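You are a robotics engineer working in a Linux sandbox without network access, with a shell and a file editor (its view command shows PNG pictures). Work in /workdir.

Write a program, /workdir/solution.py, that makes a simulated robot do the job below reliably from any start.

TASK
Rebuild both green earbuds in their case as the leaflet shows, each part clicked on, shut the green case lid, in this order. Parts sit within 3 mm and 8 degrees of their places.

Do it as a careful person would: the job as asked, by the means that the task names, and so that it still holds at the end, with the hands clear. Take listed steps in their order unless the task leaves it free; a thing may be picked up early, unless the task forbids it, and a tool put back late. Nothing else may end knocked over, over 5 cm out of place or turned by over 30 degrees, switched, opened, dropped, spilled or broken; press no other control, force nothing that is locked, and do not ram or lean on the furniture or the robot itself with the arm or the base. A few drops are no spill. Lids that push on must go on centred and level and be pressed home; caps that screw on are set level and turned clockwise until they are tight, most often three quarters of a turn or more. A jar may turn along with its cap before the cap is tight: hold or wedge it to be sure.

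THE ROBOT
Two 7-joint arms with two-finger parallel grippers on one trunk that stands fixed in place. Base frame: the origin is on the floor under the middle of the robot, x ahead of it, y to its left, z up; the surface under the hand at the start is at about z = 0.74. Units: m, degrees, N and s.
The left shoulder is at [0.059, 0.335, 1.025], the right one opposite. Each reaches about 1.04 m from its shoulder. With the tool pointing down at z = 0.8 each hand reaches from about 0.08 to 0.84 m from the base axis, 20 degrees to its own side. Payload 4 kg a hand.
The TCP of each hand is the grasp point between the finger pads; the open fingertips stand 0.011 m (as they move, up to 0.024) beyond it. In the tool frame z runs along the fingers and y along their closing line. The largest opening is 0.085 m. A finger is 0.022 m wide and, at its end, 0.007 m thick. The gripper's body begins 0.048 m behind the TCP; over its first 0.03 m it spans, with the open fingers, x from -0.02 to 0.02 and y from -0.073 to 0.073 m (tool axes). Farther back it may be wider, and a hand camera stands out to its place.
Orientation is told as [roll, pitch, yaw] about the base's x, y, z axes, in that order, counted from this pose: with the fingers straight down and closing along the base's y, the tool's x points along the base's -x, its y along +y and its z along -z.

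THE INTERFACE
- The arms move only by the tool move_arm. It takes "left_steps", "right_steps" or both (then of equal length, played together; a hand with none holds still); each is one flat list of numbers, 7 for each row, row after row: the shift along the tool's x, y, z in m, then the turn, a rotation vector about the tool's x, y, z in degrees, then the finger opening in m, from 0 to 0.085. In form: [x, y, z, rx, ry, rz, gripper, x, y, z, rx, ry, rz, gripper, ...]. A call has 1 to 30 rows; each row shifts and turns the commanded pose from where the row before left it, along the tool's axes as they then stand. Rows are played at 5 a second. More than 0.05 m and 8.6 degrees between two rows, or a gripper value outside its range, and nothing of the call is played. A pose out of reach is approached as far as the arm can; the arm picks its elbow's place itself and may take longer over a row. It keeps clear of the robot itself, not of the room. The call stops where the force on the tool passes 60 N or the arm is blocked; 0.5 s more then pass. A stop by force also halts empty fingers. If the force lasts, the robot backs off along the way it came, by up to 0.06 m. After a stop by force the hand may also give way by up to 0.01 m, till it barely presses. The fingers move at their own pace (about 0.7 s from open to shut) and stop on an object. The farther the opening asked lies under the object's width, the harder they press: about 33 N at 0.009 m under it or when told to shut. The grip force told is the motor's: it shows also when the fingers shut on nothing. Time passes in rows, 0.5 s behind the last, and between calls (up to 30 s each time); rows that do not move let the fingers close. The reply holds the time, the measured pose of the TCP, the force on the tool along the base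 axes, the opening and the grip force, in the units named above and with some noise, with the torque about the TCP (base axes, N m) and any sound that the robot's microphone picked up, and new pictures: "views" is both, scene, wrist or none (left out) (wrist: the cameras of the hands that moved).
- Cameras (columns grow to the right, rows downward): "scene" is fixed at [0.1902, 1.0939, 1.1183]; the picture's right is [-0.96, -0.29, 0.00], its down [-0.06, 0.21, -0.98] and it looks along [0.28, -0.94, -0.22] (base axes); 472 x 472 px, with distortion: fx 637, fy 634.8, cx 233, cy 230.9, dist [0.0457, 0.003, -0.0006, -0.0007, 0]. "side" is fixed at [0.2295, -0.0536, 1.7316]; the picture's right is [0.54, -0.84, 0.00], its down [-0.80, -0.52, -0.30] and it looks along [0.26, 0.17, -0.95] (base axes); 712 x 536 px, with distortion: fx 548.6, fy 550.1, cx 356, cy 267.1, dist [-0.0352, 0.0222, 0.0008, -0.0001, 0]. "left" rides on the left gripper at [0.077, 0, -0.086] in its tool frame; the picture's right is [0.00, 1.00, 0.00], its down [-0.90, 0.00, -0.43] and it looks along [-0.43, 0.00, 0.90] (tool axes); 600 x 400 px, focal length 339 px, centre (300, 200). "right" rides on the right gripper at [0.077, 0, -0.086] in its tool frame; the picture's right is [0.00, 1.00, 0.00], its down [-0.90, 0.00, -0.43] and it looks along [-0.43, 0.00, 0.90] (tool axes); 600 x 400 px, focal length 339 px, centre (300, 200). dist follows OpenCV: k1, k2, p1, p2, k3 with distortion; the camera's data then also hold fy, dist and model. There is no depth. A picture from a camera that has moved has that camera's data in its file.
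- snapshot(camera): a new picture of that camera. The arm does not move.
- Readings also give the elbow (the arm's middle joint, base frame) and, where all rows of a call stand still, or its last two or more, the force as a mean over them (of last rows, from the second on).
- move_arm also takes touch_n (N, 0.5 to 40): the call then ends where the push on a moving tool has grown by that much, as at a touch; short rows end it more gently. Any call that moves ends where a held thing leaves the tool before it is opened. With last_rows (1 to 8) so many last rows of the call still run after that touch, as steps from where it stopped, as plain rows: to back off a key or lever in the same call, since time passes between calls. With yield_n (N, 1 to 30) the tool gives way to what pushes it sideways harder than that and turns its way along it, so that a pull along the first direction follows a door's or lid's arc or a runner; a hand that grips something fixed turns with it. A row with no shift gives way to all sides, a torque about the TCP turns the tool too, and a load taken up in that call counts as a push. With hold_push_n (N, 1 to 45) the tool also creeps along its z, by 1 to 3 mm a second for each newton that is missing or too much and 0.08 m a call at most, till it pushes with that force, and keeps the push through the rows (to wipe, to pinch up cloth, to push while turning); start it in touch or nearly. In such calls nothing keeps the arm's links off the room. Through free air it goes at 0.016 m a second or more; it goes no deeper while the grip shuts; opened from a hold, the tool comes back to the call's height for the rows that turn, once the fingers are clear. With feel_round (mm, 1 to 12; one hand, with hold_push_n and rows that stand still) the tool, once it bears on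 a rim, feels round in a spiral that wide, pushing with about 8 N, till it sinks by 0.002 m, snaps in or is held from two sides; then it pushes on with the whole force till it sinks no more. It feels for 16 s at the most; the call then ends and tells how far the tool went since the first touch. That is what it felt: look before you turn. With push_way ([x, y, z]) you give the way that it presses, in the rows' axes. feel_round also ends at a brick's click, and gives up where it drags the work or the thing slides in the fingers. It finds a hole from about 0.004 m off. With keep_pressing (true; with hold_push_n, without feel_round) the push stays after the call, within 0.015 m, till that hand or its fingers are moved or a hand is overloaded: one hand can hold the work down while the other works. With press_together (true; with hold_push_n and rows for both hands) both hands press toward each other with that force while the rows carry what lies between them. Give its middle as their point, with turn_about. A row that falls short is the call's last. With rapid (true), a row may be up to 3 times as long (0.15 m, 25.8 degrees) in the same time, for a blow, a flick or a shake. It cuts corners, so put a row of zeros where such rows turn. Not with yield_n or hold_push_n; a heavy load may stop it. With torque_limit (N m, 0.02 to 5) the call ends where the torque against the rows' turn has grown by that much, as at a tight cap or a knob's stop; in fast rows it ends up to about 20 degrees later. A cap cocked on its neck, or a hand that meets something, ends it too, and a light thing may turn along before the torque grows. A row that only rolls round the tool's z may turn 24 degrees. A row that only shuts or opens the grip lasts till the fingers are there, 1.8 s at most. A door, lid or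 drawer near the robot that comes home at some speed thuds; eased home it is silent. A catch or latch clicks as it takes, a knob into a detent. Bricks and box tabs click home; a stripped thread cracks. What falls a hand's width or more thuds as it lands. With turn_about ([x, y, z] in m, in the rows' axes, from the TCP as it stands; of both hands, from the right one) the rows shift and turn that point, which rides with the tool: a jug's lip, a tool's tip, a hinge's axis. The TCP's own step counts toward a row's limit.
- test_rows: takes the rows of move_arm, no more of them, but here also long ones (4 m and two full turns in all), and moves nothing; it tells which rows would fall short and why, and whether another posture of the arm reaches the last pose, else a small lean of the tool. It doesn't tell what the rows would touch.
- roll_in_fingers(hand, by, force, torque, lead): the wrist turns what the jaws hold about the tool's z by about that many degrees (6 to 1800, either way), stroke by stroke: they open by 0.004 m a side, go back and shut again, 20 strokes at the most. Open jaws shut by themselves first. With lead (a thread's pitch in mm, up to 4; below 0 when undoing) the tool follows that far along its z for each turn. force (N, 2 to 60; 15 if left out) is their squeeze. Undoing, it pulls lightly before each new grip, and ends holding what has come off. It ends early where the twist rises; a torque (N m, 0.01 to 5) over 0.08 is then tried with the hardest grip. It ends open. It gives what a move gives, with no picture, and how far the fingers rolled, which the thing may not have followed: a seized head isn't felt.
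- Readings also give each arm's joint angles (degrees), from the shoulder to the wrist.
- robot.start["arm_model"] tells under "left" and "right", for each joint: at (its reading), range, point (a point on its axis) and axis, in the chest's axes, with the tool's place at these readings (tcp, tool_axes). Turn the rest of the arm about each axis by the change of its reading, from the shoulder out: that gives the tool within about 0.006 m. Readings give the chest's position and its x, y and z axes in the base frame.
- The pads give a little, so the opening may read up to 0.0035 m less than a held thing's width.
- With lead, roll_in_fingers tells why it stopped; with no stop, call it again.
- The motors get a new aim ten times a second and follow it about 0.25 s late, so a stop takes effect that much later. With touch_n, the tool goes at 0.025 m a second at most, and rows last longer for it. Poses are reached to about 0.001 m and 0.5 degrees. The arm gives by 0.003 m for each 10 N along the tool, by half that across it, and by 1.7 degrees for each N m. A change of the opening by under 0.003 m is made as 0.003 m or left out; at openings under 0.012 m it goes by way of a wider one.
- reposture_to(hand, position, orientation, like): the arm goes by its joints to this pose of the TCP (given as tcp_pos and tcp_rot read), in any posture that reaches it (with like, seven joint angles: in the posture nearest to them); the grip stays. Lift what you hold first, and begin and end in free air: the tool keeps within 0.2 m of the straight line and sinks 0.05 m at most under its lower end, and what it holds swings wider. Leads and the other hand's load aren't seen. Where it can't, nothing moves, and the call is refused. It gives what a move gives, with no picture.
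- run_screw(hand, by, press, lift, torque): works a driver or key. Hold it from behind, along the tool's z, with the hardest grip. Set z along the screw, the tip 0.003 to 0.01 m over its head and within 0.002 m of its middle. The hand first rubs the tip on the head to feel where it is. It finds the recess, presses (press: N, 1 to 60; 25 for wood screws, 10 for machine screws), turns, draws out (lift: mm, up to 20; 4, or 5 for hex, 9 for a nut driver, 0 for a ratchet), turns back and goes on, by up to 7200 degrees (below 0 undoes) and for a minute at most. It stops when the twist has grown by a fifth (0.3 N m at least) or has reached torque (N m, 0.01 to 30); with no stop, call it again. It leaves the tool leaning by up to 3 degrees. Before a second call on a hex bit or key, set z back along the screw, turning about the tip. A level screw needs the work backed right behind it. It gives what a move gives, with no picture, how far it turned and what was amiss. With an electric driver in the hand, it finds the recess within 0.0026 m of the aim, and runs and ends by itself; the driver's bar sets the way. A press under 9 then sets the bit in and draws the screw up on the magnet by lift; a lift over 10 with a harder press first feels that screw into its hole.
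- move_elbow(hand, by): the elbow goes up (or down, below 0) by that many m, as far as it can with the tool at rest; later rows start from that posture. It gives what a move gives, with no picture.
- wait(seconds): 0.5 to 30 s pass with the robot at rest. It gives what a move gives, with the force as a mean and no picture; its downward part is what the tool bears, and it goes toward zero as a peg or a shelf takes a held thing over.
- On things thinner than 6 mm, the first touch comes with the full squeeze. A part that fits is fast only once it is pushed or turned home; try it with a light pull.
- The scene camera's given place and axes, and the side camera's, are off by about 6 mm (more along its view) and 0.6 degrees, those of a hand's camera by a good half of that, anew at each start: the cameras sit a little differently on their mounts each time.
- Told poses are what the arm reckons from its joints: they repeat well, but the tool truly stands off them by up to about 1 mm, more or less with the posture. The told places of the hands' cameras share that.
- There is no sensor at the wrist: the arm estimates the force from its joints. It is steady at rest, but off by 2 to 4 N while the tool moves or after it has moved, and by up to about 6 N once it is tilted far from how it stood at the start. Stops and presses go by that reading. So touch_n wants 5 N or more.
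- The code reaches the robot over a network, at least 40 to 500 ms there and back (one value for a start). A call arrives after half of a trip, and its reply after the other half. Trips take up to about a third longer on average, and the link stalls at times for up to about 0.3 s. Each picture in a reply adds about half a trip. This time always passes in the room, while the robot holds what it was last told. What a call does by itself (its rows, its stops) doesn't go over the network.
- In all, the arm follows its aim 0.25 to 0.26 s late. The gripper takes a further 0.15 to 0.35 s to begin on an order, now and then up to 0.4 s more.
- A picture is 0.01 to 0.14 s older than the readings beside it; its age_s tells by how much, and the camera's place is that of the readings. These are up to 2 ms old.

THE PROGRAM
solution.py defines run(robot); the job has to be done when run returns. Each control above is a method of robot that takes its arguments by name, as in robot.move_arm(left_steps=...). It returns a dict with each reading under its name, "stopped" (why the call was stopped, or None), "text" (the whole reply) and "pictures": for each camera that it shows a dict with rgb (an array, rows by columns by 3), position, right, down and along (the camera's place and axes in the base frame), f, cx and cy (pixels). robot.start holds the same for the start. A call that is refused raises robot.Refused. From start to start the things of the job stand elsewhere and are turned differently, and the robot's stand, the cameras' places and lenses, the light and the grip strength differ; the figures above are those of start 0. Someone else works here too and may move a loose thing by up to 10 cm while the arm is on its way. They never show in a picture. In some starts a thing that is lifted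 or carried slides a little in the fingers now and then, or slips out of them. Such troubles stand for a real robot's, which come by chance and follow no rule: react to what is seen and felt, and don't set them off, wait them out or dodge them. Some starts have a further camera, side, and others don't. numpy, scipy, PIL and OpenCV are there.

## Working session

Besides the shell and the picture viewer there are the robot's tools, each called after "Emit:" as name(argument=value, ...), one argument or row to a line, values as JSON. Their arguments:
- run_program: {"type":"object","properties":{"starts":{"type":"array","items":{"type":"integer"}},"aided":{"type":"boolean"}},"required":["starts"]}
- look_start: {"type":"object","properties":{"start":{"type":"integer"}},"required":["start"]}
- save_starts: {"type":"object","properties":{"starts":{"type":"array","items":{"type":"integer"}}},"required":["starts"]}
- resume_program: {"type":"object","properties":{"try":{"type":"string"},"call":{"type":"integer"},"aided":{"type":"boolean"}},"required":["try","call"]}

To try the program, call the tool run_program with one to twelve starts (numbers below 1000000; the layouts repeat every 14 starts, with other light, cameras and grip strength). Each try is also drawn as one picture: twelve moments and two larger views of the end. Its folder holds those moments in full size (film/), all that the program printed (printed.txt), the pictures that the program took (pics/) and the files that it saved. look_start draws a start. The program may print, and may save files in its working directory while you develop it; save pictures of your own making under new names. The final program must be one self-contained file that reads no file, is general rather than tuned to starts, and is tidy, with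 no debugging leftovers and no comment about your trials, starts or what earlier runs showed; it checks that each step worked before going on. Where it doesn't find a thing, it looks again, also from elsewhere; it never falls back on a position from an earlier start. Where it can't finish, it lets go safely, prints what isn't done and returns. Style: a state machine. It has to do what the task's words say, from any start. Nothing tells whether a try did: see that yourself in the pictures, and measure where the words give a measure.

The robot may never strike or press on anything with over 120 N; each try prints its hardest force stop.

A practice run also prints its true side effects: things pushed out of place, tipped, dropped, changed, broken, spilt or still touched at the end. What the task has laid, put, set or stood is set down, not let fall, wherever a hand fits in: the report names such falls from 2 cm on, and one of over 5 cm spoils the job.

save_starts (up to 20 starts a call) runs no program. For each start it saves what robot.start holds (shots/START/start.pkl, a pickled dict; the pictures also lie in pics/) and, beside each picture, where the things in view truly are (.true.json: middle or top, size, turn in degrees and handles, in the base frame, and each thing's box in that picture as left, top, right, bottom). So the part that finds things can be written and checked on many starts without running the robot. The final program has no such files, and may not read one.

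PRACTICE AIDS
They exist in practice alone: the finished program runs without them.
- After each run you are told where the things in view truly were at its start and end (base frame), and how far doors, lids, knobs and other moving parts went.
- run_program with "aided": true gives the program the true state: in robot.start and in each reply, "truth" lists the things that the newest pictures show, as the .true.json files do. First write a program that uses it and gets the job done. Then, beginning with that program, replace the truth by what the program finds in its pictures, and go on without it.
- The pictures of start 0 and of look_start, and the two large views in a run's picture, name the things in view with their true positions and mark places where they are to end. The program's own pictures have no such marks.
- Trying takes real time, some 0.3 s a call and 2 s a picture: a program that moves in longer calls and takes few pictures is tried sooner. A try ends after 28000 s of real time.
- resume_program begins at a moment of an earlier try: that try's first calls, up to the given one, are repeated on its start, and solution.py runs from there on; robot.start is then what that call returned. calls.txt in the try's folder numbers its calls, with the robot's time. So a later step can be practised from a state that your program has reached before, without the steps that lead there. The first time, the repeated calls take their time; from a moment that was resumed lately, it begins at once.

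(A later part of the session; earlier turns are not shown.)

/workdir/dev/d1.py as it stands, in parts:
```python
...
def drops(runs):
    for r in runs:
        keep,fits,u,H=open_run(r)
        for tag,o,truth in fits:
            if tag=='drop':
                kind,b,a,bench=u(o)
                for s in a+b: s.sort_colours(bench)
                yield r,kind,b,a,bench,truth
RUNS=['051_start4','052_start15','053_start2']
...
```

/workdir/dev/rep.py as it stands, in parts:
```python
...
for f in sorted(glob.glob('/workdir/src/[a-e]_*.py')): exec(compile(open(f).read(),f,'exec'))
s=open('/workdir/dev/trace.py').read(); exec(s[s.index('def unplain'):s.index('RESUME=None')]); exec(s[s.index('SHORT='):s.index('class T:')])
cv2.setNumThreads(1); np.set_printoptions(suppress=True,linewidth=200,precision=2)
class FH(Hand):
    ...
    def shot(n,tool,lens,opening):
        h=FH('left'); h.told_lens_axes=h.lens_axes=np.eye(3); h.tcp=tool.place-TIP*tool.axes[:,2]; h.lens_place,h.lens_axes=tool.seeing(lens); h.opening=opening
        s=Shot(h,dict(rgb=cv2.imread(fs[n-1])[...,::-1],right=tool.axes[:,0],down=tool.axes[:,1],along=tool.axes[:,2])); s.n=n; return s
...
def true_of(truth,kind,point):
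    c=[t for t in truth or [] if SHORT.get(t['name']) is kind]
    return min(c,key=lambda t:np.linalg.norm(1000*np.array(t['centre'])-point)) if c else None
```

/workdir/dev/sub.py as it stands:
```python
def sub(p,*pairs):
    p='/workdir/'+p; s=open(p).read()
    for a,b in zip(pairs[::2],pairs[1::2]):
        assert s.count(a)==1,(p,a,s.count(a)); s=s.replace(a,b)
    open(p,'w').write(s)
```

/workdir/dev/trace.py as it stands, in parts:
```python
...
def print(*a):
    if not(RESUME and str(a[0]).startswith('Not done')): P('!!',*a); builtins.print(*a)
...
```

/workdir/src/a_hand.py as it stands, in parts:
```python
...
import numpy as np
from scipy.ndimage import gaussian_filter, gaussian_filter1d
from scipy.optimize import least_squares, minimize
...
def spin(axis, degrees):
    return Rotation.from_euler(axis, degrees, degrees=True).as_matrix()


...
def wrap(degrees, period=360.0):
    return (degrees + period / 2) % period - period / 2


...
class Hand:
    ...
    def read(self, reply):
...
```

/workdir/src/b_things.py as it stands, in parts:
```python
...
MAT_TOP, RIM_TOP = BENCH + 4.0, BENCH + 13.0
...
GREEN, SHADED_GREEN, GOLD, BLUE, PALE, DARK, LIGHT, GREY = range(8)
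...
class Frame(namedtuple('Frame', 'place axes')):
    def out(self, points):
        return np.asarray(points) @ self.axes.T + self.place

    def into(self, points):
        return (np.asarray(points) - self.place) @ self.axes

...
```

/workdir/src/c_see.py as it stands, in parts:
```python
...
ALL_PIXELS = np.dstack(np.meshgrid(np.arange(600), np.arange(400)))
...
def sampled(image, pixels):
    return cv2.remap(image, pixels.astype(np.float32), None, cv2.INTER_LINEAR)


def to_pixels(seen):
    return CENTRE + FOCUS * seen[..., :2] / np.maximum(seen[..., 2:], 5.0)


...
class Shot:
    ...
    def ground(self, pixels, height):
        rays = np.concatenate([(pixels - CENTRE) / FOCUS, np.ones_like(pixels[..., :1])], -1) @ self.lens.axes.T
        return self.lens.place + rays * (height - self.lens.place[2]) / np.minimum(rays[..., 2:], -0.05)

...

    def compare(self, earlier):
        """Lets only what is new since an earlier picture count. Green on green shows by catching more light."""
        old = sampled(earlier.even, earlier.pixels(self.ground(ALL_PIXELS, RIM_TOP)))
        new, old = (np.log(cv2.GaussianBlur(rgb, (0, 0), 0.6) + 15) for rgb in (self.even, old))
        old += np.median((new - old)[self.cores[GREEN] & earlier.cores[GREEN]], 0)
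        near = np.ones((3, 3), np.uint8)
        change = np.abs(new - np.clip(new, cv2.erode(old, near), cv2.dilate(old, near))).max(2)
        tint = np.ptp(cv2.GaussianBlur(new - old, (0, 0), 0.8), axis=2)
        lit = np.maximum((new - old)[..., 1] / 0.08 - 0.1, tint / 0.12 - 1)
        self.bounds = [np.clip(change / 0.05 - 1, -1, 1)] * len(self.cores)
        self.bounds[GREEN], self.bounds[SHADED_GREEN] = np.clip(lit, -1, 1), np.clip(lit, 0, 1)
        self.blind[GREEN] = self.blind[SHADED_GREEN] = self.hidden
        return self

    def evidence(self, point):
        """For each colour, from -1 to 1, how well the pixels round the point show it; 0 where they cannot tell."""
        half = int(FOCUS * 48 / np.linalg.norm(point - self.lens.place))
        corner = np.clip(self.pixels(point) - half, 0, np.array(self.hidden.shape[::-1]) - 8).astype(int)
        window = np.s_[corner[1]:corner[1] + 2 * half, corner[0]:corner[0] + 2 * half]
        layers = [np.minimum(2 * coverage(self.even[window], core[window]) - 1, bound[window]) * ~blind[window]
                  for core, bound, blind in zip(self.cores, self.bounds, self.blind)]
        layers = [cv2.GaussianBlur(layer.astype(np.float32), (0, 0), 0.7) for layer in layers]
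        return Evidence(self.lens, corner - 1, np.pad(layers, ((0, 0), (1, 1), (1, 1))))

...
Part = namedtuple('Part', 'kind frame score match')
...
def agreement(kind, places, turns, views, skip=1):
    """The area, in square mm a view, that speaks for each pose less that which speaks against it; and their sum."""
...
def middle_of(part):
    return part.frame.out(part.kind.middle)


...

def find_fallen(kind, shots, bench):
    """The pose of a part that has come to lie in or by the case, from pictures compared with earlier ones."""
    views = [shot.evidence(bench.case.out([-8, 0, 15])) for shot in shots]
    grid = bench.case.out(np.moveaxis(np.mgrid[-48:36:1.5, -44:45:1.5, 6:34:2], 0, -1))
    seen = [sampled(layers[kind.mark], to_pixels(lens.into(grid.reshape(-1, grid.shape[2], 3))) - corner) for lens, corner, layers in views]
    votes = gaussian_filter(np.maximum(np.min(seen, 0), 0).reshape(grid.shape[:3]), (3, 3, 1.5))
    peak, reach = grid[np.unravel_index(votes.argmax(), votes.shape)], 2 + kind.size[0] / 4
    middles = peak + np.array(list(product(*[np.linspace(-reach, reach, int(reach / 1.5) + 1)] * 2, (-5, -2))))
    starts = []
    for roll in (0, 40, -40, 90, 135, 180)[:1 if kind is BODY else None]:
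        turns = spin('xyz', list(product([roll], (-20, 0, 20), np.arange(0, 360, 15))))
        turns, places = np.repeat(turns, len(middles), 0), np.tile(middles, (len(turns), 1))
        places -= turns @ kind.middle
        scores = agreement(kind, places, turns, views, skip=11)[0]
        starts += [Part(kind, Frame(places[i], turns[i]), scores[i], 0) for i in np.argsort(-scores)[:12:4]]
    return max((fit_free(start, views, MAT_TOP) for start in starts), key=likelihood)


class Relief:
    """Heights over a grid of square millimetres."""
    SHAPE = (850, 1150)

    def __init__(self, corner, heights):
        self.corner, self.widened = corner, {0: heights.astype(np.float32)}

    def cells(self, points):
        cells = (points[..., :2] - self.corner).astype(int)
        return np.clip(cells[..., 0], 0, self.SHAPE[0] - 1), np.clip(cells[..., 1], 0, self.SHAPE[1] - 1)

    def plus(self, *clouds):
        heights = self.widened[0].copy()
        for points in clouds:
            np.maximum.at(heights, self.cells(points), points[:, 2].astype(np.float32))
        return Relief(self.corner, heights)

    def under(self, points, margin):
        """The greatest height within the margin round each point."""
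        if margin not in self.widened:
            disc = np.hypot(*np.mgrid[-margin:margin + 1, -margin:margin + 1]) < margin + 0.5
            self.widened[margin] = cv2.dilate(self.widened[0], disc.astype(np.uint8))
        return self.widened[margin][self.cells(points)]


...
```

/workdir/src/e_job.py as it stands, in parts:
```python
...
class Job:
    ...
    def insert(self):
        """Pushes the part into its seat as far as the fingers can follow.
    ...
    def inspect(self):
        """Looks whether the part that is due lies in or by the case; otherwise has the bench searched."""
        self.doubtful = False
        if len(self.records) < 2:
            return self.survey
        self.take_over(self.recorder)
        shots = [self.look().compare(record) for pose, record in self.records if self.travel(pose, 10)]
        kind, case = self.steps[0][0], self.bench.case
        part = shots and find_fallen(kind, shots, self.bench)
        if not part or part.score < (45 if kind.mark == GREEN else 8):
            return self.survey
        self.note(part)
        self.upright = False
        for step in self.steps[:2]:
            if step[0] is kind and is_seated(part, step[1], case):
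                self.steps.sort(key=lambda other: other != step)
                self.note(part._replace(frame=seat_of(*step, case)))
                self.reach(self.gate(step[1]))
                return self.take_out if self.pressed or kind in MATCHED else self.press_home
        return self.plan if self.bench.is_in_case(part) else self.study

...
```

View /workdir/v/a.png

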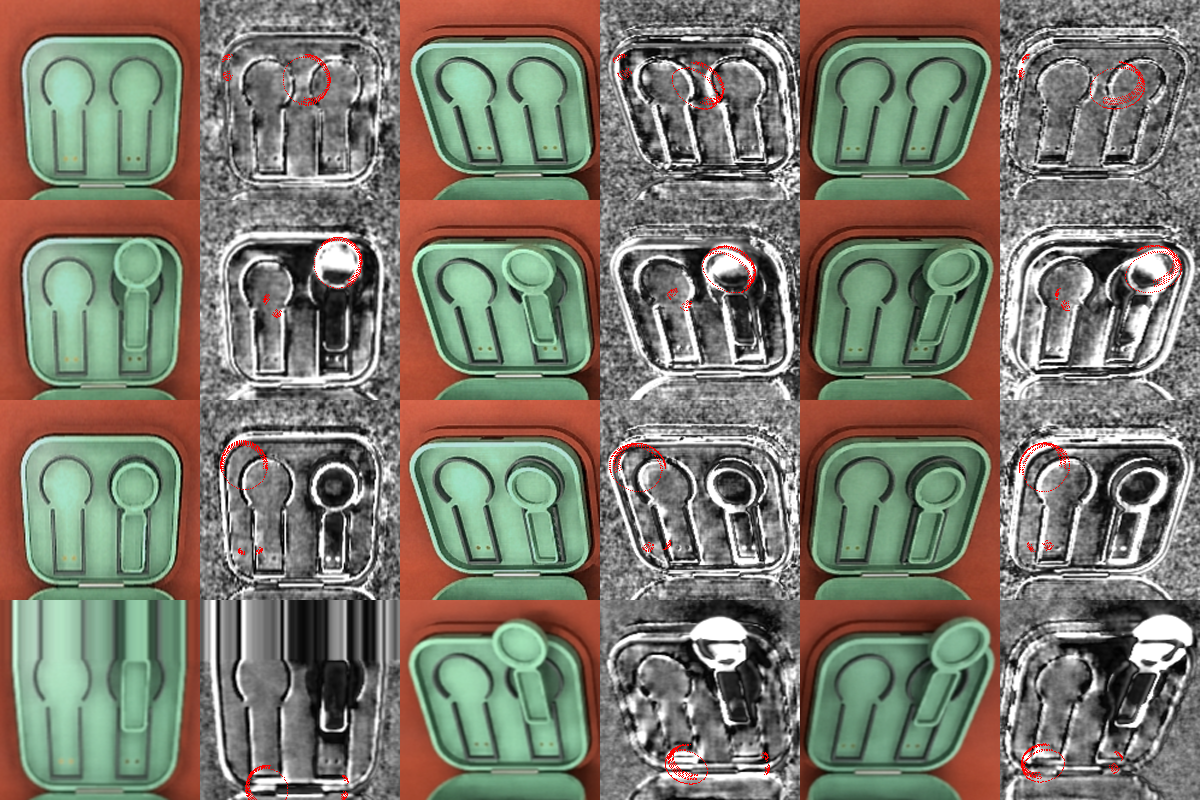

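```bash
cd /workdir && cat > /tmp/e.py <<'E'
import sys; sys.path.insert(0,'/workdir/dev')
from sub import sub
s=open('/workdir/src/c_see.py').read()
a=s.index("    def compare(self"); b=s.index("    def evidence(self")
s=s[:a]+'''    def compare(self, earlier):
        """Lets only what is new since an earlier picture count. Green on green shows by catching more light."""
        def blurred(image, width):
            return cv2.GaussianBlur(image, (0, 0), width)

        new, old = (np.log(blurred(shot.even, 0.7) + 15) for shot in (self, earlier))
        pixels = earlier.pixels(self.ground(ALL_PIXELS, RIM_TOP))
        old = cv2.remap(old, pixels.astype(np.float32), None, cv2.INTER_CUBIC, borderMode=cv2.BORDER_REPLICATE)
        green = self.cores[GREEN] & earlier.cores[GREEN]
        rise = new - old - np.median((new - old)[green], 0)
        blur = PAR[0] * np.hypot(*np.gradient(old, axis=(0, 1)))
        rise = np.sign(rise) * np.maximum(np.abs(rise) - blurred(blur, 0.7), 0)
        lit = rise[..., 1] - PAR[1] * np.minimum(blurred(rise[..., 1], PAR[2]), 0)
        lit = np.maximum(lit / PAR[3] - PAR[4], np.ptp(blurred(rise, 0.8), axis=2) / 0.1 - 1)
        self.bounds = [np.clip(np.abs(rise).max(2) / 0.04 - 1, -1, 1)] * len(self.cores)
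        self.bounds[GREEN], self.bounds[SHADED_GREEN] = np.clip(lit, -1, 1), np.clip(lit, 0, PAR[5])
        self.blind[GREEN] = self.blind[SHADED_GREEN] = self.hidden
        return self

'''+s[b:]
a=s.index("def find_fallen"); b=s.index("class Relief:")
s=s[:a]+'''def find_fallen(kind, shots, bench, chance):
    """The pose of a part that has come to lie in or by the case, from pictures compared with earlier ones.

    Poses are drawn by lot, then again and again more closely round the best ones.
    """
    case, relief, count = bench.case, bench.relief(), 20000
    views = [shot.evidence(case.out([-8, 0, 15])) for shot in shots]
    grid = case.out(list(product(range(-48, 36, 2), range(-44, 45, 2), range(6, 34, 3))))
    seen = [sampled(layers[kind.mark], to_pixels(lens.into(grid))[None] - corner)[0] for lens, corner, layers in views]
    odds = np.maximum(np.mean(seen, 0), 0.01).astype(float) ** 3
    middles = chance.choice(grid, count, p=odds / odds.sum()) + chance.normal(0, 1, (count, 3)) * [kind.size[0] / 5, 3, 1]
    angles = np.c_[chance.choice(kind.rolls + (0, 0), count), np.zeros(count), case.yaw + chance.uniform(-180, 180, count)]
    angles[::2, 2] = case.yaw + chance.normal(0, 8, count // 2) * (1 + 30 * kind.round)
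    scatter = np.r_[1, 1, 1, np.degrees(2 / np.hypot(np.roll(kind.size, 1), np.roll(kind.size, 2)))]
    values = np.c_[middles, angles + chance.normal(0, 2, (count, 3)) * scatter[3:]]
    for width, kept in ((2.0, 400), (1.4, 200), (1.0, 100), (0.7, 60), (0.5, 30), (0.3, 20), (0, 1)):
        turns = spin('xyz', values[:, 3:])
        places = values[:, :3] - turns @ kind.middle
        points = kind.points[::23] @ np.swapaxes(turns, 1, 2) + places[:, None]
        afloat = np.maximum((points[..., 2] - relief.under(points, 1)).min(1), 0)
        sunk = np.maximum(relief.under(points, 0) - points[..., 2], 0).mean(1)
        scores = agreement(kind, places, turns, views, skip=7 if width > 1 else 3)[0] - PAR[6] * afloat ** 2 - PAR[7] * sunk
        best = np.argsort(-scores)[:kept]
        values = np.repeat(values[best], 20, 0) + chance.normal(0, width, (20 * kept, 6)) * scatter
    return Part(kind, Frame(places[best[0]], turns[best[0]]), scores.max(), 1.0)


'''+s[b:]
open('/workdir/src/c_see.py','w').write(s)
sub('src/a_hand.py',"import gaussian_filter, gaussian_filter1d","import gaussian_filter1d")
sub('src/e_job.py',"find_fallen(kind, shots, self.bench)","find_fallen(kind, shots, self.bench, self.chance)")
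E
python3 /tmp/e.py; cat > dev/d2.py <<'E'
from d1 import *
import rep
D=list(drops(RUNS)); 
for j,d in enumerate(D):
    prev=[x for x in D[:j] if x[0]==d[0]]; d[4].loose=[]
X=list(drops(['054_start2','054_start15'])); D+=[X[i] for i in(0,1,2,5,8,9)]
for r in sys.argv[3:]: D+=list(drops([r]))
for d in D: d[4].loose=[]
def one(a):
    i,par=a; rep.PAR=par; r,kind,b,a,bench,truth=D[i]; t0=time.time()
    p=find_fallen(kind,[s.compare(o) for s,o in zip(a,b)],bench,np.random.default_rng(0)); m=middle_of(p); t=true_of(truth,kind,m); c=1000*np.array(t['centre']); e=m-c
    dy=0 if kind.round else wrap(p.frame.yaw-t['yaw']-180,kind.symmetry)
    if sys.argv[2]=='v': return f"{i:2} {kind.name[-5:]:5} {bench.case.into(c).round()} T{t['tilt']:<3} err{e.round(1)} t{p.frame.tilt:.0f} dy{dy:.0f} s{p.score:.0f} {time.time()-t0:.0f}s\n"
    bad=np.hypot(*e[:2])>1.8 or abs(e[2])>2 or abs(dy)>5 or abs(p.frame.tilt-t['tilt'])>15
    return f"{i}{kind.name[-4]}:{p.score:.0f}"+(f"({np.hypot(*e[:2]):.0f},{e[2]:.0f},t{p.frame.tilt-t['tilt']:.0f},y{dy:.0f}) " if bad else ' ')
if __name__=='__main__':
    from multiprocessing import Pool
    for par in eval(sys.argv[1]):
        print(par); print(''.join(Pool(2).map(one,[(i,par) for i in range(len(D)) if sys.argv[2]!='g' or D[i][1].mark==GREEN])))
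E
cd dev; python3 d2.py "[(0.6,0.8,5,0.05,0.2,0.0,3,0)]" v
```

```text
(0.6, 0.8, 5, 0.05, 0.2, 0.0, 3, 0)
Still running in the background as job /tmp/bash_jobs.1000/09deb5c1e178 (pid 7782).
```

```bash
kill -- -$(cat /tmp/bash_jobs.1000/09deb5c1e178/pid) 2>&1; sleep 1; ps aux --sort=-%cpu | head -8; cd /workdir; wc -l src/*.py; nproc; free -g
```

```text
USER       PID %CPU %MEM    VSZ   RSS TTY      STAT START   TIME COMMAND
agent     7787  2.9  0.0      0     0 ?        Z    18:30   0:18 [python3.13] <defunct>
agent     7794  1.7  0.0      0     0 ?        Z    18:31   0:09 [python3.13] <defunct>
root         1  0.4  0.3  66540 13976 ?        S<Ll 12:35   1:28 /process_api --firecracker-init --addr 0.0.0.0:2024 --max-ws-buffer-size 32768 --block-local-connections --log-vsock-port 5002 --control-vsock-port 5001 --listen-vsock-port 2024 --tcp-readiness-only --auth-required
root      2537  0.3  0.0      0     0 ?        I    13:50   0:54 [kdamond.0]
root      6809  0.0  0.0      0     0 ?        I    17:31   0:01 [kworker/0:1-cgroup_pidlist_destroy]
root      7495  0.0  0.0      0     0 ?        I    18:19   0:00 [kworker/1:1-mm_percpu_wq]
  241 src/a_hand.py
  218 src/b_things.py
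  494 src/c_see.py
  260 src/d_plan.py
  495 src/e_job.py
 1708 total
2
               total        used        free      shared  buff/cache   available
Mem:               3           0           3           0           0           3
Swap:              0           0           0
```

```bash
cd /workdir; cat src/a_hand.py src/b_things.py
```

```text
"""Rebuilds two earbuds in their case, step by step as on the leaflet, and shuts the lid.

Lengths are in mm and angles in degrees. A pose of a hand is (x, y, z, yaw, pitch): the point
between the shut fingertips, the turn about the vertical and the lean about the closing line.
"""
from collections import namedtuple
from functools import lru_cache
from itertools import product

import cv2
import numpy as np
from scipy.ndimage import gaussian_filter1d
from scipy.optimize import least_squares, minimize
from scipy.spatial import ConvexHull
from scipy.spatial.transform import Rotation

# ---------------------------------------------------------------------------------- the hands

TIP = 24.6                  # shut fingertips beyond the TCP
PAD_HALF, PAD_THICK = 11.0, 6.6
WIDE_OPEN = 85.0
SHOULDER = np.array([59.0, 335.0, 1025.0])
WRIST_BEHIND, ARM_REACH = 335.0, (300.0, 722.0)
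USUAL_POSTURE = np.array([-10.0, 30.0, -45.0, 83.0, 21.0, 75.0, 145.0])
YAW_RANGE = (-20.0, 285.0)  # of the left hand; the right one mirrors it
UP = np.array([0.0, 0.0, 1.0])
STILL = [0.0] * 6
DABS = np.array(list(product(np.arange(-2, 2.1, 0.2), repeat=2)))


class Setback(Exception):
    """A step did not go as meant; the text tells what was seen or felt."""


def spin(axis, degrees):
    return Rotation.from_euler(axis, degrees, degrees=True).as_matrix()


def unit(vectors):
    return vectors / np.maximum(np.linalg.norm(vectors, axis=-1, keepdims=True), 1e-9)


def wrap(degrees, period=360.0):
    return (degrees + period / 2) % period - period / 2


def attitude(yaw, pitch=0.0):
    """The tool's axes. A negative pitch lowers the side that bears the camera."""
    c, s = np.cos(np.radians(yaw)), np.sin(np.radians(yaw))
    a, b = np.cos(np.radians(pitch)), np.sin(np.radians(pitch))
    return np.array([[-c * a, -s, -c * b], [-s * a, c, -s * b], [b, 0.0, -a]])


def turn_between(axes, new_axes):
    return Rotation.from_matrix(axes.T @ new_axes).as_rotvec(degrees=True)


def pose_at(point, yaw, pitch=0.0):
    return np.array([*point, yaw, pitch], float)


def shifted(pose, by):
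    return pose + [*by, 0.0, 0.0]


def at_least(pose, height):
    return shifted(pose, max(0.0, height - pose[2]) * UP)


def drawn_back(opening):
    """How far the fingertips fall back along their arc at this opening."""
    return 57.15 - np.sqrt(57.15 ** 2 - (opening / 2 - 5.8) ** 2)


def between(start, end, step, turn=8.2):
    """Evenly spaced poses after start, up to end, that one row each can reach."""
    span = end - start
    count = int(max(np.linalg.norm(span[:3]) / step, (abs(span[3]) + abs(span[4])) / turn)) + 1
    return [start + span * i / count for i in range(1, count + 1)]


class Hand:
    def __init__(self, robot, side):
        self.robot, self.side = robot, side
        self.sign = 1 if side == 'left' else -1
        self.shoulder = SHOULDER * [1, self.sign, 1]
        self.asked = WIDE_OPEN
        self.clicks = 0     # catches heard to take, less those heard to let go
        self.sunk = 0.0     # how far the aim lies under the fingertips while they bear on something
        self.read(robot.start)
        picture = robot.start['pictures'][side]
        self.told_lens_axes = self.axes.T @ picture_axes(picture)
        self.lens_axes = self.told_lens_axes
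        self.lens_place = self.axes.T @ (1000 * np.array(picture['position']) - self.pose[:3])

    def read(self, reply):
        self.reply = reply
        self.axes = spin('xyz', reply[self.side + '_tcp_rot']) @ attitude(0)
        self.tcp = 1000 * np.array(reply[self.side + '_tcp_pos'])
        yaw = np.degrees(np.arctan2(-self.axes[0, 1], self.axes[1, 1]))
        pitch = np.degrees(np.arctan2(self.axes[2, 0], -self.axes[2, 2]))
        self.pose = pose_at(self.tcp + TIP * self.axes[:, 2], self.own_yaw(yaw), pitch)
        self.push = reply[self.side + '_wrist_force'][2]
        self.opening = 1000 * reply[self.side + '_opening']
        self.squeeze = reply[self.side + '_grip_force']
        heard = str(reply.get('heard'))
        self.clicks += heard.count('snap') + heard.count('click') - heard.count('pop')

    def own_yaw(self, yaw):
        """The same heading, counted along the wrist's range."""
        middle = self.sign * np.mean(YAW_RANGE)
        return middle + wrap(yaw - middle)

    def has_usual_posture(self):
        return np.abs(self.reply[self.side + '_joint angles'] - USUAL_POSTURE).max() < 75

    def take_usual_posture(self, place):
        self.read(self.robot.reposture_to(hand=self.side, position=((place + TIP * UP) / 1000).tolist(),
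                                          orientation=[0, 0, 0], like=USUAL_POSTURE.tolist()))

    def reaches(self, pose):
        wrist = pose[:3] - WRIST_BEHIND * attitude(*pose[3:])[:, 2]
        return (YAW_RANGE[0] <= self.sign * pose[3] <= YAW_RANGE[1]
                and ARM_REACH[0] < np.linalg.norm(wrist - self.shoulder) < ARM_REACH[1])

    def can(self, poses):
        """Asks the robot whether the arm would get through these poses."""
        rows = [row for row in self.rows(poses, 400.0, 80.0) if row is not STILL]
        return len(rows) <= 30 and 'every row is in reach' in self.robot.test_rows(**self.steps(rows))['text']

    def rows(self, poses, step, turn=8.2):
        """Rows through the poses, with a rest at each so that no corner is cut."""
        rows, last, tcp, axes = [], self.pose, self.tcp, self.axes
        for goal in poses:
            for last in between(last, goal, step, turn):
                new_axes = attitude(*last[3:])
                new_tcp = last[:3] - TIP * new_axes[:, 2]
                rows.append([*(axes.T @ (new_tcp - tcp)), *turn_between(axes, new_axes)])
                tcp, axes = new_tcp, new_axes
            rows.append(STILL)
        return rows

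    def steps(self, rows):
        flat = [(*np.divide(row[:3], 1000), *row[3:], self.asked / 1000) for row in rows]
        return {self.side + '_steps': [float(value) for row in flat for value in row]}

    def play(self, rows, **options):
        """Plays the rows; tells whether they ran to their end."""
        for first in range(0, len(rows), 30):
            self.read(self.robot.move_arm(**self.steps(rows[first:first + 30]), **options))
            if 'left the tool' in str(self.reply['stopped']):
                raise Setback('the part slipped from the fingers')
            if self.reply['stopped']:
                return False
        return True

    def go(self, *poses, step=36.0):
        self.ease()
        if not self.play(self.rows(poses, step)):
            raise Setback(self.reply['stopped'])
        if np.linalg.norm((self.pose - poses[-1])[:3]) > 5:
            raise Setback(f'the {self.side} arm fell short')

    def settle(self, pose, across=0.35, along=0.35):
        """Comes at the pose again and again: each arrival scatters, and tiny steps are lost."""
        self.ease()
        if np.abs(pose - self.pose).max() > 1.5:
            self.go(pose, step=12.0)
        for attempt in range(12):
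            miss = pose - self.pose
            if np.hypot(*miss[:2]) < across and abs(miss[2]) < along and np.abs(miss[3:]).max() < 0.6:
                return
            turn = turn_between(self.axes, attitude(*pose[3:]))
            gain = max(0.35, 0.8 / (attempt + 1)) if np.abs(miss[:3]).max() < 0.8 else 0.9
            rise = self.axes.T @ (2.5 * UP)
            if not self.play([[*(rise + gain * self.axes.T @ miss[:3]), *(gain * turn)], [*-rise, 0, 0, 0], STILL]):
                raise Setback(self.reply['stopped'])

    def sink(self, depth, rows=1, **options):
        """Lowers the aim, whether or not the fingers can follow; tells whether it got there."""
        aim = self.pose[2] - self.sunk - depth
        ran = self.play([[*(self.axes.T @ (-depth / rows * UP)), 0, 0, 0]] * rows + [STILL] * 2, **options)
        self.sunk = (self.pose[2] - aim) * ran
        return ran

    def touch(self, gap):
        """Goes down onto what is expected that far below, and bears on it lightly."""
        self.ease()
        bottom = self.pose[2] - gap - 6
        for _ in range(3):
            depth = self.pose[2] - bottom
            if self.sunk < 0.6 and depth > 2:
                self.sink(depth, int(depth), touch_n=6)
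                self.sink(1.3 - self.sunk)

    def dab(self, level):
        """Dabs down at spots round this one, the likeliest first, until the fingertips get under the level."""
        spots, odds = self.pose[:2] + DABS, np.exp(-np.sum(DABS ** 2, 1))
        rise = self.axes.T @ (2.2 * UP)
        for _ in range(45):
            if self.pose[2] < level or self.clicks > 0:
                return True
            odds *= 1 - 0.85 * np.exp(-5 * np.sum((spots - self.pose[:2]) ** 2, 1))
            shift = self.axes.T @ [*(spots[np.argmax(odds)] - self.pose[:2]), 0]
            aim, steps = self.pose[2] - 2.2, (2 * rise, 0.8 * shift + rise, -rise, -rise, (self.sunk / 2.2 - 2) * rise)
            self.play([[*step, 0, 0, 0] for step in steps] + [STILL] * 2)
            self.sunk = self.pose[2] - aim
            if self.sunk < 1.3:
                self.touch(self.pose[2] - level)
        return False

    def press(self, force):
        """Bears down harder step by step, until something snaps or the force is reached."""
        for _ in range(int(force / 2) + 3):
            if self.clicks > 0 or self.push > force:
                break
            self.sink(1.6)

    def ease(self):
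        """Takes the aim back up to where the fingers are."""
        if self.sunk > 0.5:
            self.sink(-self.sunk)
        self.sunk = 0.0

    def holds(self):
        return self.squeeze > 2.0 and self.opening > 1.5

    def jaws(self, opening):
        self.asked = opening
        self.play([STILL])
        self.play([STILL] * 2)

    def picture(self):
        self.play([STILL], views='wrist')
        return self.reply['pictures'][self.side]


def picture_axes(picture):
    axes = np.array([picture['right'], picture['down'], picture['along']]).T
    return Rotation.from_matrix(axes).as_matrix()



# ------------------------------------------------------------------------------------ the things

BENCH = 740.0
MAT_TOP, RIM_TOP = BENCH + 4.0, BENCH + 13.0
MAT_SIZE = np.array([180.0, 380.0])
CASE_ON_MAT = np.array([15.0, 0.0, 0.0])
CASE_SIZE, CASE_CORNER = np.array([58.4, 62.2]), 13.0
HINGE = np.array([30.0, 0.0, 13.0])
LID_DEPTH, LID_OPEN = 22.0, 106.0
WELLS = (13.5, -13.5)
HEAD_X, STEM_X = -11.3, 11.0

GREEN, SHADED_GREEN, GOLD, BLUE, PALE, DARK, LIGHT, GREY = range(8)
STEEL, FOIL = 8, 9          # these look pale and light only where they face up
GRAIN = 0.7


def spread(low, high, gap):
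    count = max(1, int(round((high - low) / gap)))
    return low + (np.arange(count) + 0.5) * (high - low) / count


def rounded_outline(size, corner, gap):
    """Points round a rectangle with rounded corners, about its middle."""
    angles = np.radians(np.linspace(0, 90, 12))
    arcs = []
    for quarter in range(4):
        ways = np.c_[np.cos(angles + quarter * np.pi / 2), np.sin(angles + quarter * np.pi / 2)]
        arcs.append(np.sign(ways.sum(0)) * (size / 2 - corner) + corner * ways)
    ring = np.vstack(arcs + arcs[:1])[:4 * len(angles) + 1]
    lengths = np.r_[0, np.cumsum(np.linalg.norm(np.diff(ring, axis=0), axis=1))]
    ticks = spread(0, lengths[-1], gap)
    return np.c_[np.interp(ticks, lengths, ring[:, 0]), np.interp(ticks, lengths, ring[:, 1])]


def raised(outline, *heights):
    return np.vstack([np.c_[outline, np.full(len(outline), height)] for height in heights])


def solid(core, profile, x=0.0):
    """Patches (place, normal times area, colour) of a rectangle with a profile swept round it.

    The profile goes up the outside in steps of (overhang, height, colour from there on).
    """
    core = np.array(core, float)
    face = np.array(list(product(*[spread(-s / 2, s / 2, GRAIN) for s in core])))
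    patches = [(*place, z, 0, 0, side * np.prod(core) / len(face), colour)
               for side, (_, z, colour) in ((-1, profile[0]), (1, profile[-1])) for place in face]
    for (r0, z0, colour), (r1, z1, _) in zip(profile, profile[1:]):
        shares = spread(0, 1, GRAIN / np.hypot(r1 - r0, z1 - z0))
        for share in shares:
            r, z = r0 + share * (r1 - r0), z0 + share * (z1 - z0)
            ring = rounded_outline(core + 2 * r, r, GRAIN)
            steps = (np.roll(ring, -1, 0) - np.roll(ring, 1, 0)) / (2 * len(shares))
            patches += [(*place, z, dy * (z1 - z0), -dx * (z1 - z0), np.hypot(dx, dy) * (r0 - r1), colour)
                        for place, (dx, dy) in zip(ring, steps)]
    return np.array(patches) + [x, 0, 0, 0, 0, 0, 0]


def block(size, colour, x=0.0, z=0.0):
    return solid(size[:2], [(0, z, colour), (0, z + size[2], colour)], x)


def plate(size, x, y, height):
    """Points all over a level rectangle."""
    return raised(np.array(list(product(*[spread(-s / 2, s / 2, GRAIN) for s in size]))) + [x, y], height)


def nest_points(x, y, height):
    """The top of a wall round an earbud whose head lies at x, y."""
    nest = np.vstack([rounded_outline(np.array(size) + wall, corner, 0.5) + [middle, 0] for wall in (-0.7, 0.7)
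                      for size, corner, middle in (((21.0, 21.0), 10.0, 0.0), ((26.6, 11.8), 0.1, 22.1))])
    return raised(nest[(np.abs(nest[:, 0] - 10) > 3) | (np.abs(nest[:, 1]) > 5)] + [x, y], height)


def fixture_points():
    """The tops of the two nests, the six rests and the case's bed, in the mat's frame."""
    tops = [plate((68, 70), *CASE_ON_MAT[:2], 9.0)]
    for side in (-1, 1):
        tops += [nest_points(0, side * 66, 7.0)] + [plate((5.8, 15), x, side * 112, 11.0) for x in (-57.5, -18.5, 19.3)]
    return np.vstack(tops)


MAT_RING = raised(rounded_outline(MAT_SIZE, 1.0, 6.0), MAT_TOP - BENCH)
CASE_RING = raised(rounded_outline(CASE_SIZE, CASE_CORNER, 1.5), RIM_TOP - BENCH)
PRINTS = [plate((12, 60), -77, 0, 4.0)] + [plate((6, 6), x, y, 4.5) for x in (-79.5, 79.5) for y in (-180, 180)]


def body_shape():
    def tray(core, overhang, height, wall, x):
        return solid(core, [(0, 0, GREEN), (overhang - 0.8, 0, GREEN), (overhang, 2, GREEN), (overhang, height, GREEN),
                            (overhang - wall, height, SHADED_GREEN), (0, height, SHADED_GREEN)], x)

    return np.vstack([tray((21.0, 5.6), 2.2, 4.2, 1.4, -0.9), tray((0, 0), 9.1, 5.5, 2.1, HEAD_X - STEM_X)])


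def battery_shape():
    pieces = [block((14.8, 5.8, 4.1), STEEL)]
    for side in (-1, 1):
        pieces += [block((2.4, 5.8, 4.1), GOLD, side * 8.6), block((0.5, 5.8, 4.1), STEEL, side * 10.05)]
    patches = np.vstack(pieces)
    patches[patches[:, 5] < 0, 6] = STEEL
    return patches[(np.abs(patches[:, 3]) < 0.3) | (np.abs(patches[:, 0]) > 10.2)]


def board_shape():
    plate = block((20.5, 5.9, 1.6), BLUE)
    fitted = [(0.0, (4.9, 4.9, 0.6), GREY)]
    for side in (-1, 1):
        fitted += [(side * 4.95, (2.2, 3.1, 0.7), LIGHT), (side * 8.5, (1.8, 4.1, 0.6), FOIL)]
    pieces = []
    for x, size, colour in fitted:
        piece = block(size, colour, x, 1.6)
        pieces.append(piece[piece[:, 5] > 0])
        covered = (np.abs(plate[:, :2] - [x, 0]) < np.divide(size[:2], 2)).all(1) & (plate[:, 5] > 0)
        plate = plate[~covered]
    return np.vstack([plate] + pieces)


def stem_lid_shape():
    return solid((20.2, 5.3), [(0, 0, GREEN), (1.5, 0, GREEN), (2, 1.5, GREEN), (2, 5, GREEN), (1.3, 5.8, GREEN), (0, 6, GREEN)])


def speaker_shape():
    return solid((0, 0), [(0, 0, STEEL), (6.1, 0, STEEL), (6.1, 6.3, STEEL), (5.1, 6.3, GOLD), (0, 6.3, GOLD)])


def dome_shape():
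    return solid((0, 0), [(0, 0, GREEN), (8.9, 0, GREEN), (8.9, 2.2, GREEN), (8.5, 5.7, GREEN), (6.9, 8.7, GREEN),
                          (4.4, 10.7, GREEN), (2.8, 11.3, GREY), (2.8, 12.5, GREY), (0, 12.5, GREY)])


def ear_tip_shape():
    return solid((0, 0), [(0, 0, DARK), (2.6, 0, PALE), (5.3, 0, PALE), (6.2, 2.7, PALE), (5.9, 5, PALE), (4.8, 6.8, PALE),
                          (3.0, 8.1, PALE), (1.8, 8.5, DARK), (0, 8.5, DARK)])


class Kind:
    """A sort of part. Its origin lies under the spot where it is gripped, its x runs along it."""

    def __init__(self, name, patches, symmetry, rolls, seat, recipe):
        self.name, self.symmetry, self.rolls, self.seat, self.recipe = name, symmetry, rolls, seat, recipe
        self.points = patches[:, :3].astype(np.float32)
        self.normals = patches[:, 3:6].astype(np.float32)
        colours = patches[:, 6].astype(int)
        self.metal = colours >= STEEL
        self.colours = np.select([colours == STEEL, colours == FOIL], [PALE, LIGHT], colours)
        self.mark = GREEN if GREEN in colours else BLUE if BLUE in colours else LIGHT
        self.hull = self.points[ConvexHull(self.points).vertices]
        self.middle = (self.hull.min(0) + self.hull.max(0)) / 2
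        self.size = np.ptp(self.hull, axis=0)
        self.round = symmetry == 0
        self.handle = self.points[:, 0] > -12.8


# How a part is held to go in: the openings before, on and after it, the height of the fingertips
# over its foot, the lean of the tool, how far short of home it may rest once it has found its seat,
# and the force with which it is pushed in while still held.
Recipe = namedtuple('Recipe', 'opening squeeze release lift pitch proud push')

BODY = Kind('earbud body', body_shape(), 360, (0,), (STEM_X, 9), Recipe(20, 6.5, 19, 1.1, 0, 2.4, 4))
BATTERY = Kind('stick battery', battery_shape(), 180, (0, 90, 180), (STEM_X, 11), Recipe(13, 4.2, 14, 0, 0, 2.7, 5))
BOARD = Kind('stem board', board_shape(), 180, (0, 90, 180), (STEM_X, 15), Recipe(13, 4.0, 14, 0, -18, 0.9, 6))
STEM_LID = Kind('stem lid', stem_lid_shape(), 180, (0, 90), (STEM_X, 13), Recipe(18, 3.0, 21, 1.3, 0, 1.0, 14))
SPEAKER = Kind('speaker', speaker_shape(), 0, (0, 90, 180), (HEAD_X, 12), Recipe(22, 7, 20, 2.6, 0, 0.7, 9))
DOME = Kind('dome', dome_shape(), 0, (0, 120), (HEAD_X, 14), Recipe(28, 14, 23.5, 3.3, 0, 2.3, 21))
EAR_TIP = Kind('ear tip', ear_tip_shape(), 0, (0, 123, 180), (HEAD_X, 23), Recipe(22, 5.5, 20, 0, 0, 2.5, 5))
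LEAFLET_ORDER = (BODY, BATTERY, BOARD, STEM_LID, SPEAKER, DOME, EAR_TIP)
MATCHED = (STEM_LID, DOME)  # each of these clicks on only one of the two earbuds


class Frame(namedtuple('Frame', 'place axes')):
    def out(self, points):
        return np.asarray(points) @ self.axes.T + self.place

    def into(self, points):
        return (np.asarray(points) - self.place) @ self.axes

    def carrying(self, other):
        """Where the other frame is, given in this one."""
        return Frame(self.out(other.place), self.axes @ other.axes)

    def seeing(self, other):
        """The other frame, given in this one."""
        return Frame(self.into(other.place), self.axes.T @ other.axes)

    @property
    def yaw(self):
        return np.degrees(np.arctan2(self.axes[1, 0], self.axes[0, 0]))

    @property
    def tilt(self):
        return np.degrees(np.arccos(np.clip(self.axes[2, 2], -1, 1)))


def tool_at(pose):
    return Frame(pose[:3], attitude(*pose[3:]))


def on_bench(x, y, yaw):
    return Frame(np.array([x, y, BENCH]), spin('z', yaw))


def open_lid_points():
    """The walls of the open lid, in the case's frame."""
    shut = raised(rounded_outline(CASE_SIZE, CASE_CORNER, 1.0), *(HINGE[2] + np.arange(LID_DEPTH + 1)))
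    return (shut - HINGE) @ spin('y', LID_OPEN).T + HINGE


LID = open_lid_points()


def case_points():
    """The rim, the walls of the wells and the open lid, in the case's frame."""
    rim = [raised(rounded_outline(CASE_SIZE - 2 * inset, CASE_CORNER - inset, 0.5), RIM_TOP - BENCH) for inset in (0, 0.7, 1.4, 2)]
    return np.vstack(rim + [nest_points(HEAD_X, well, 11.5) for well in WELLS] + [LID])
```

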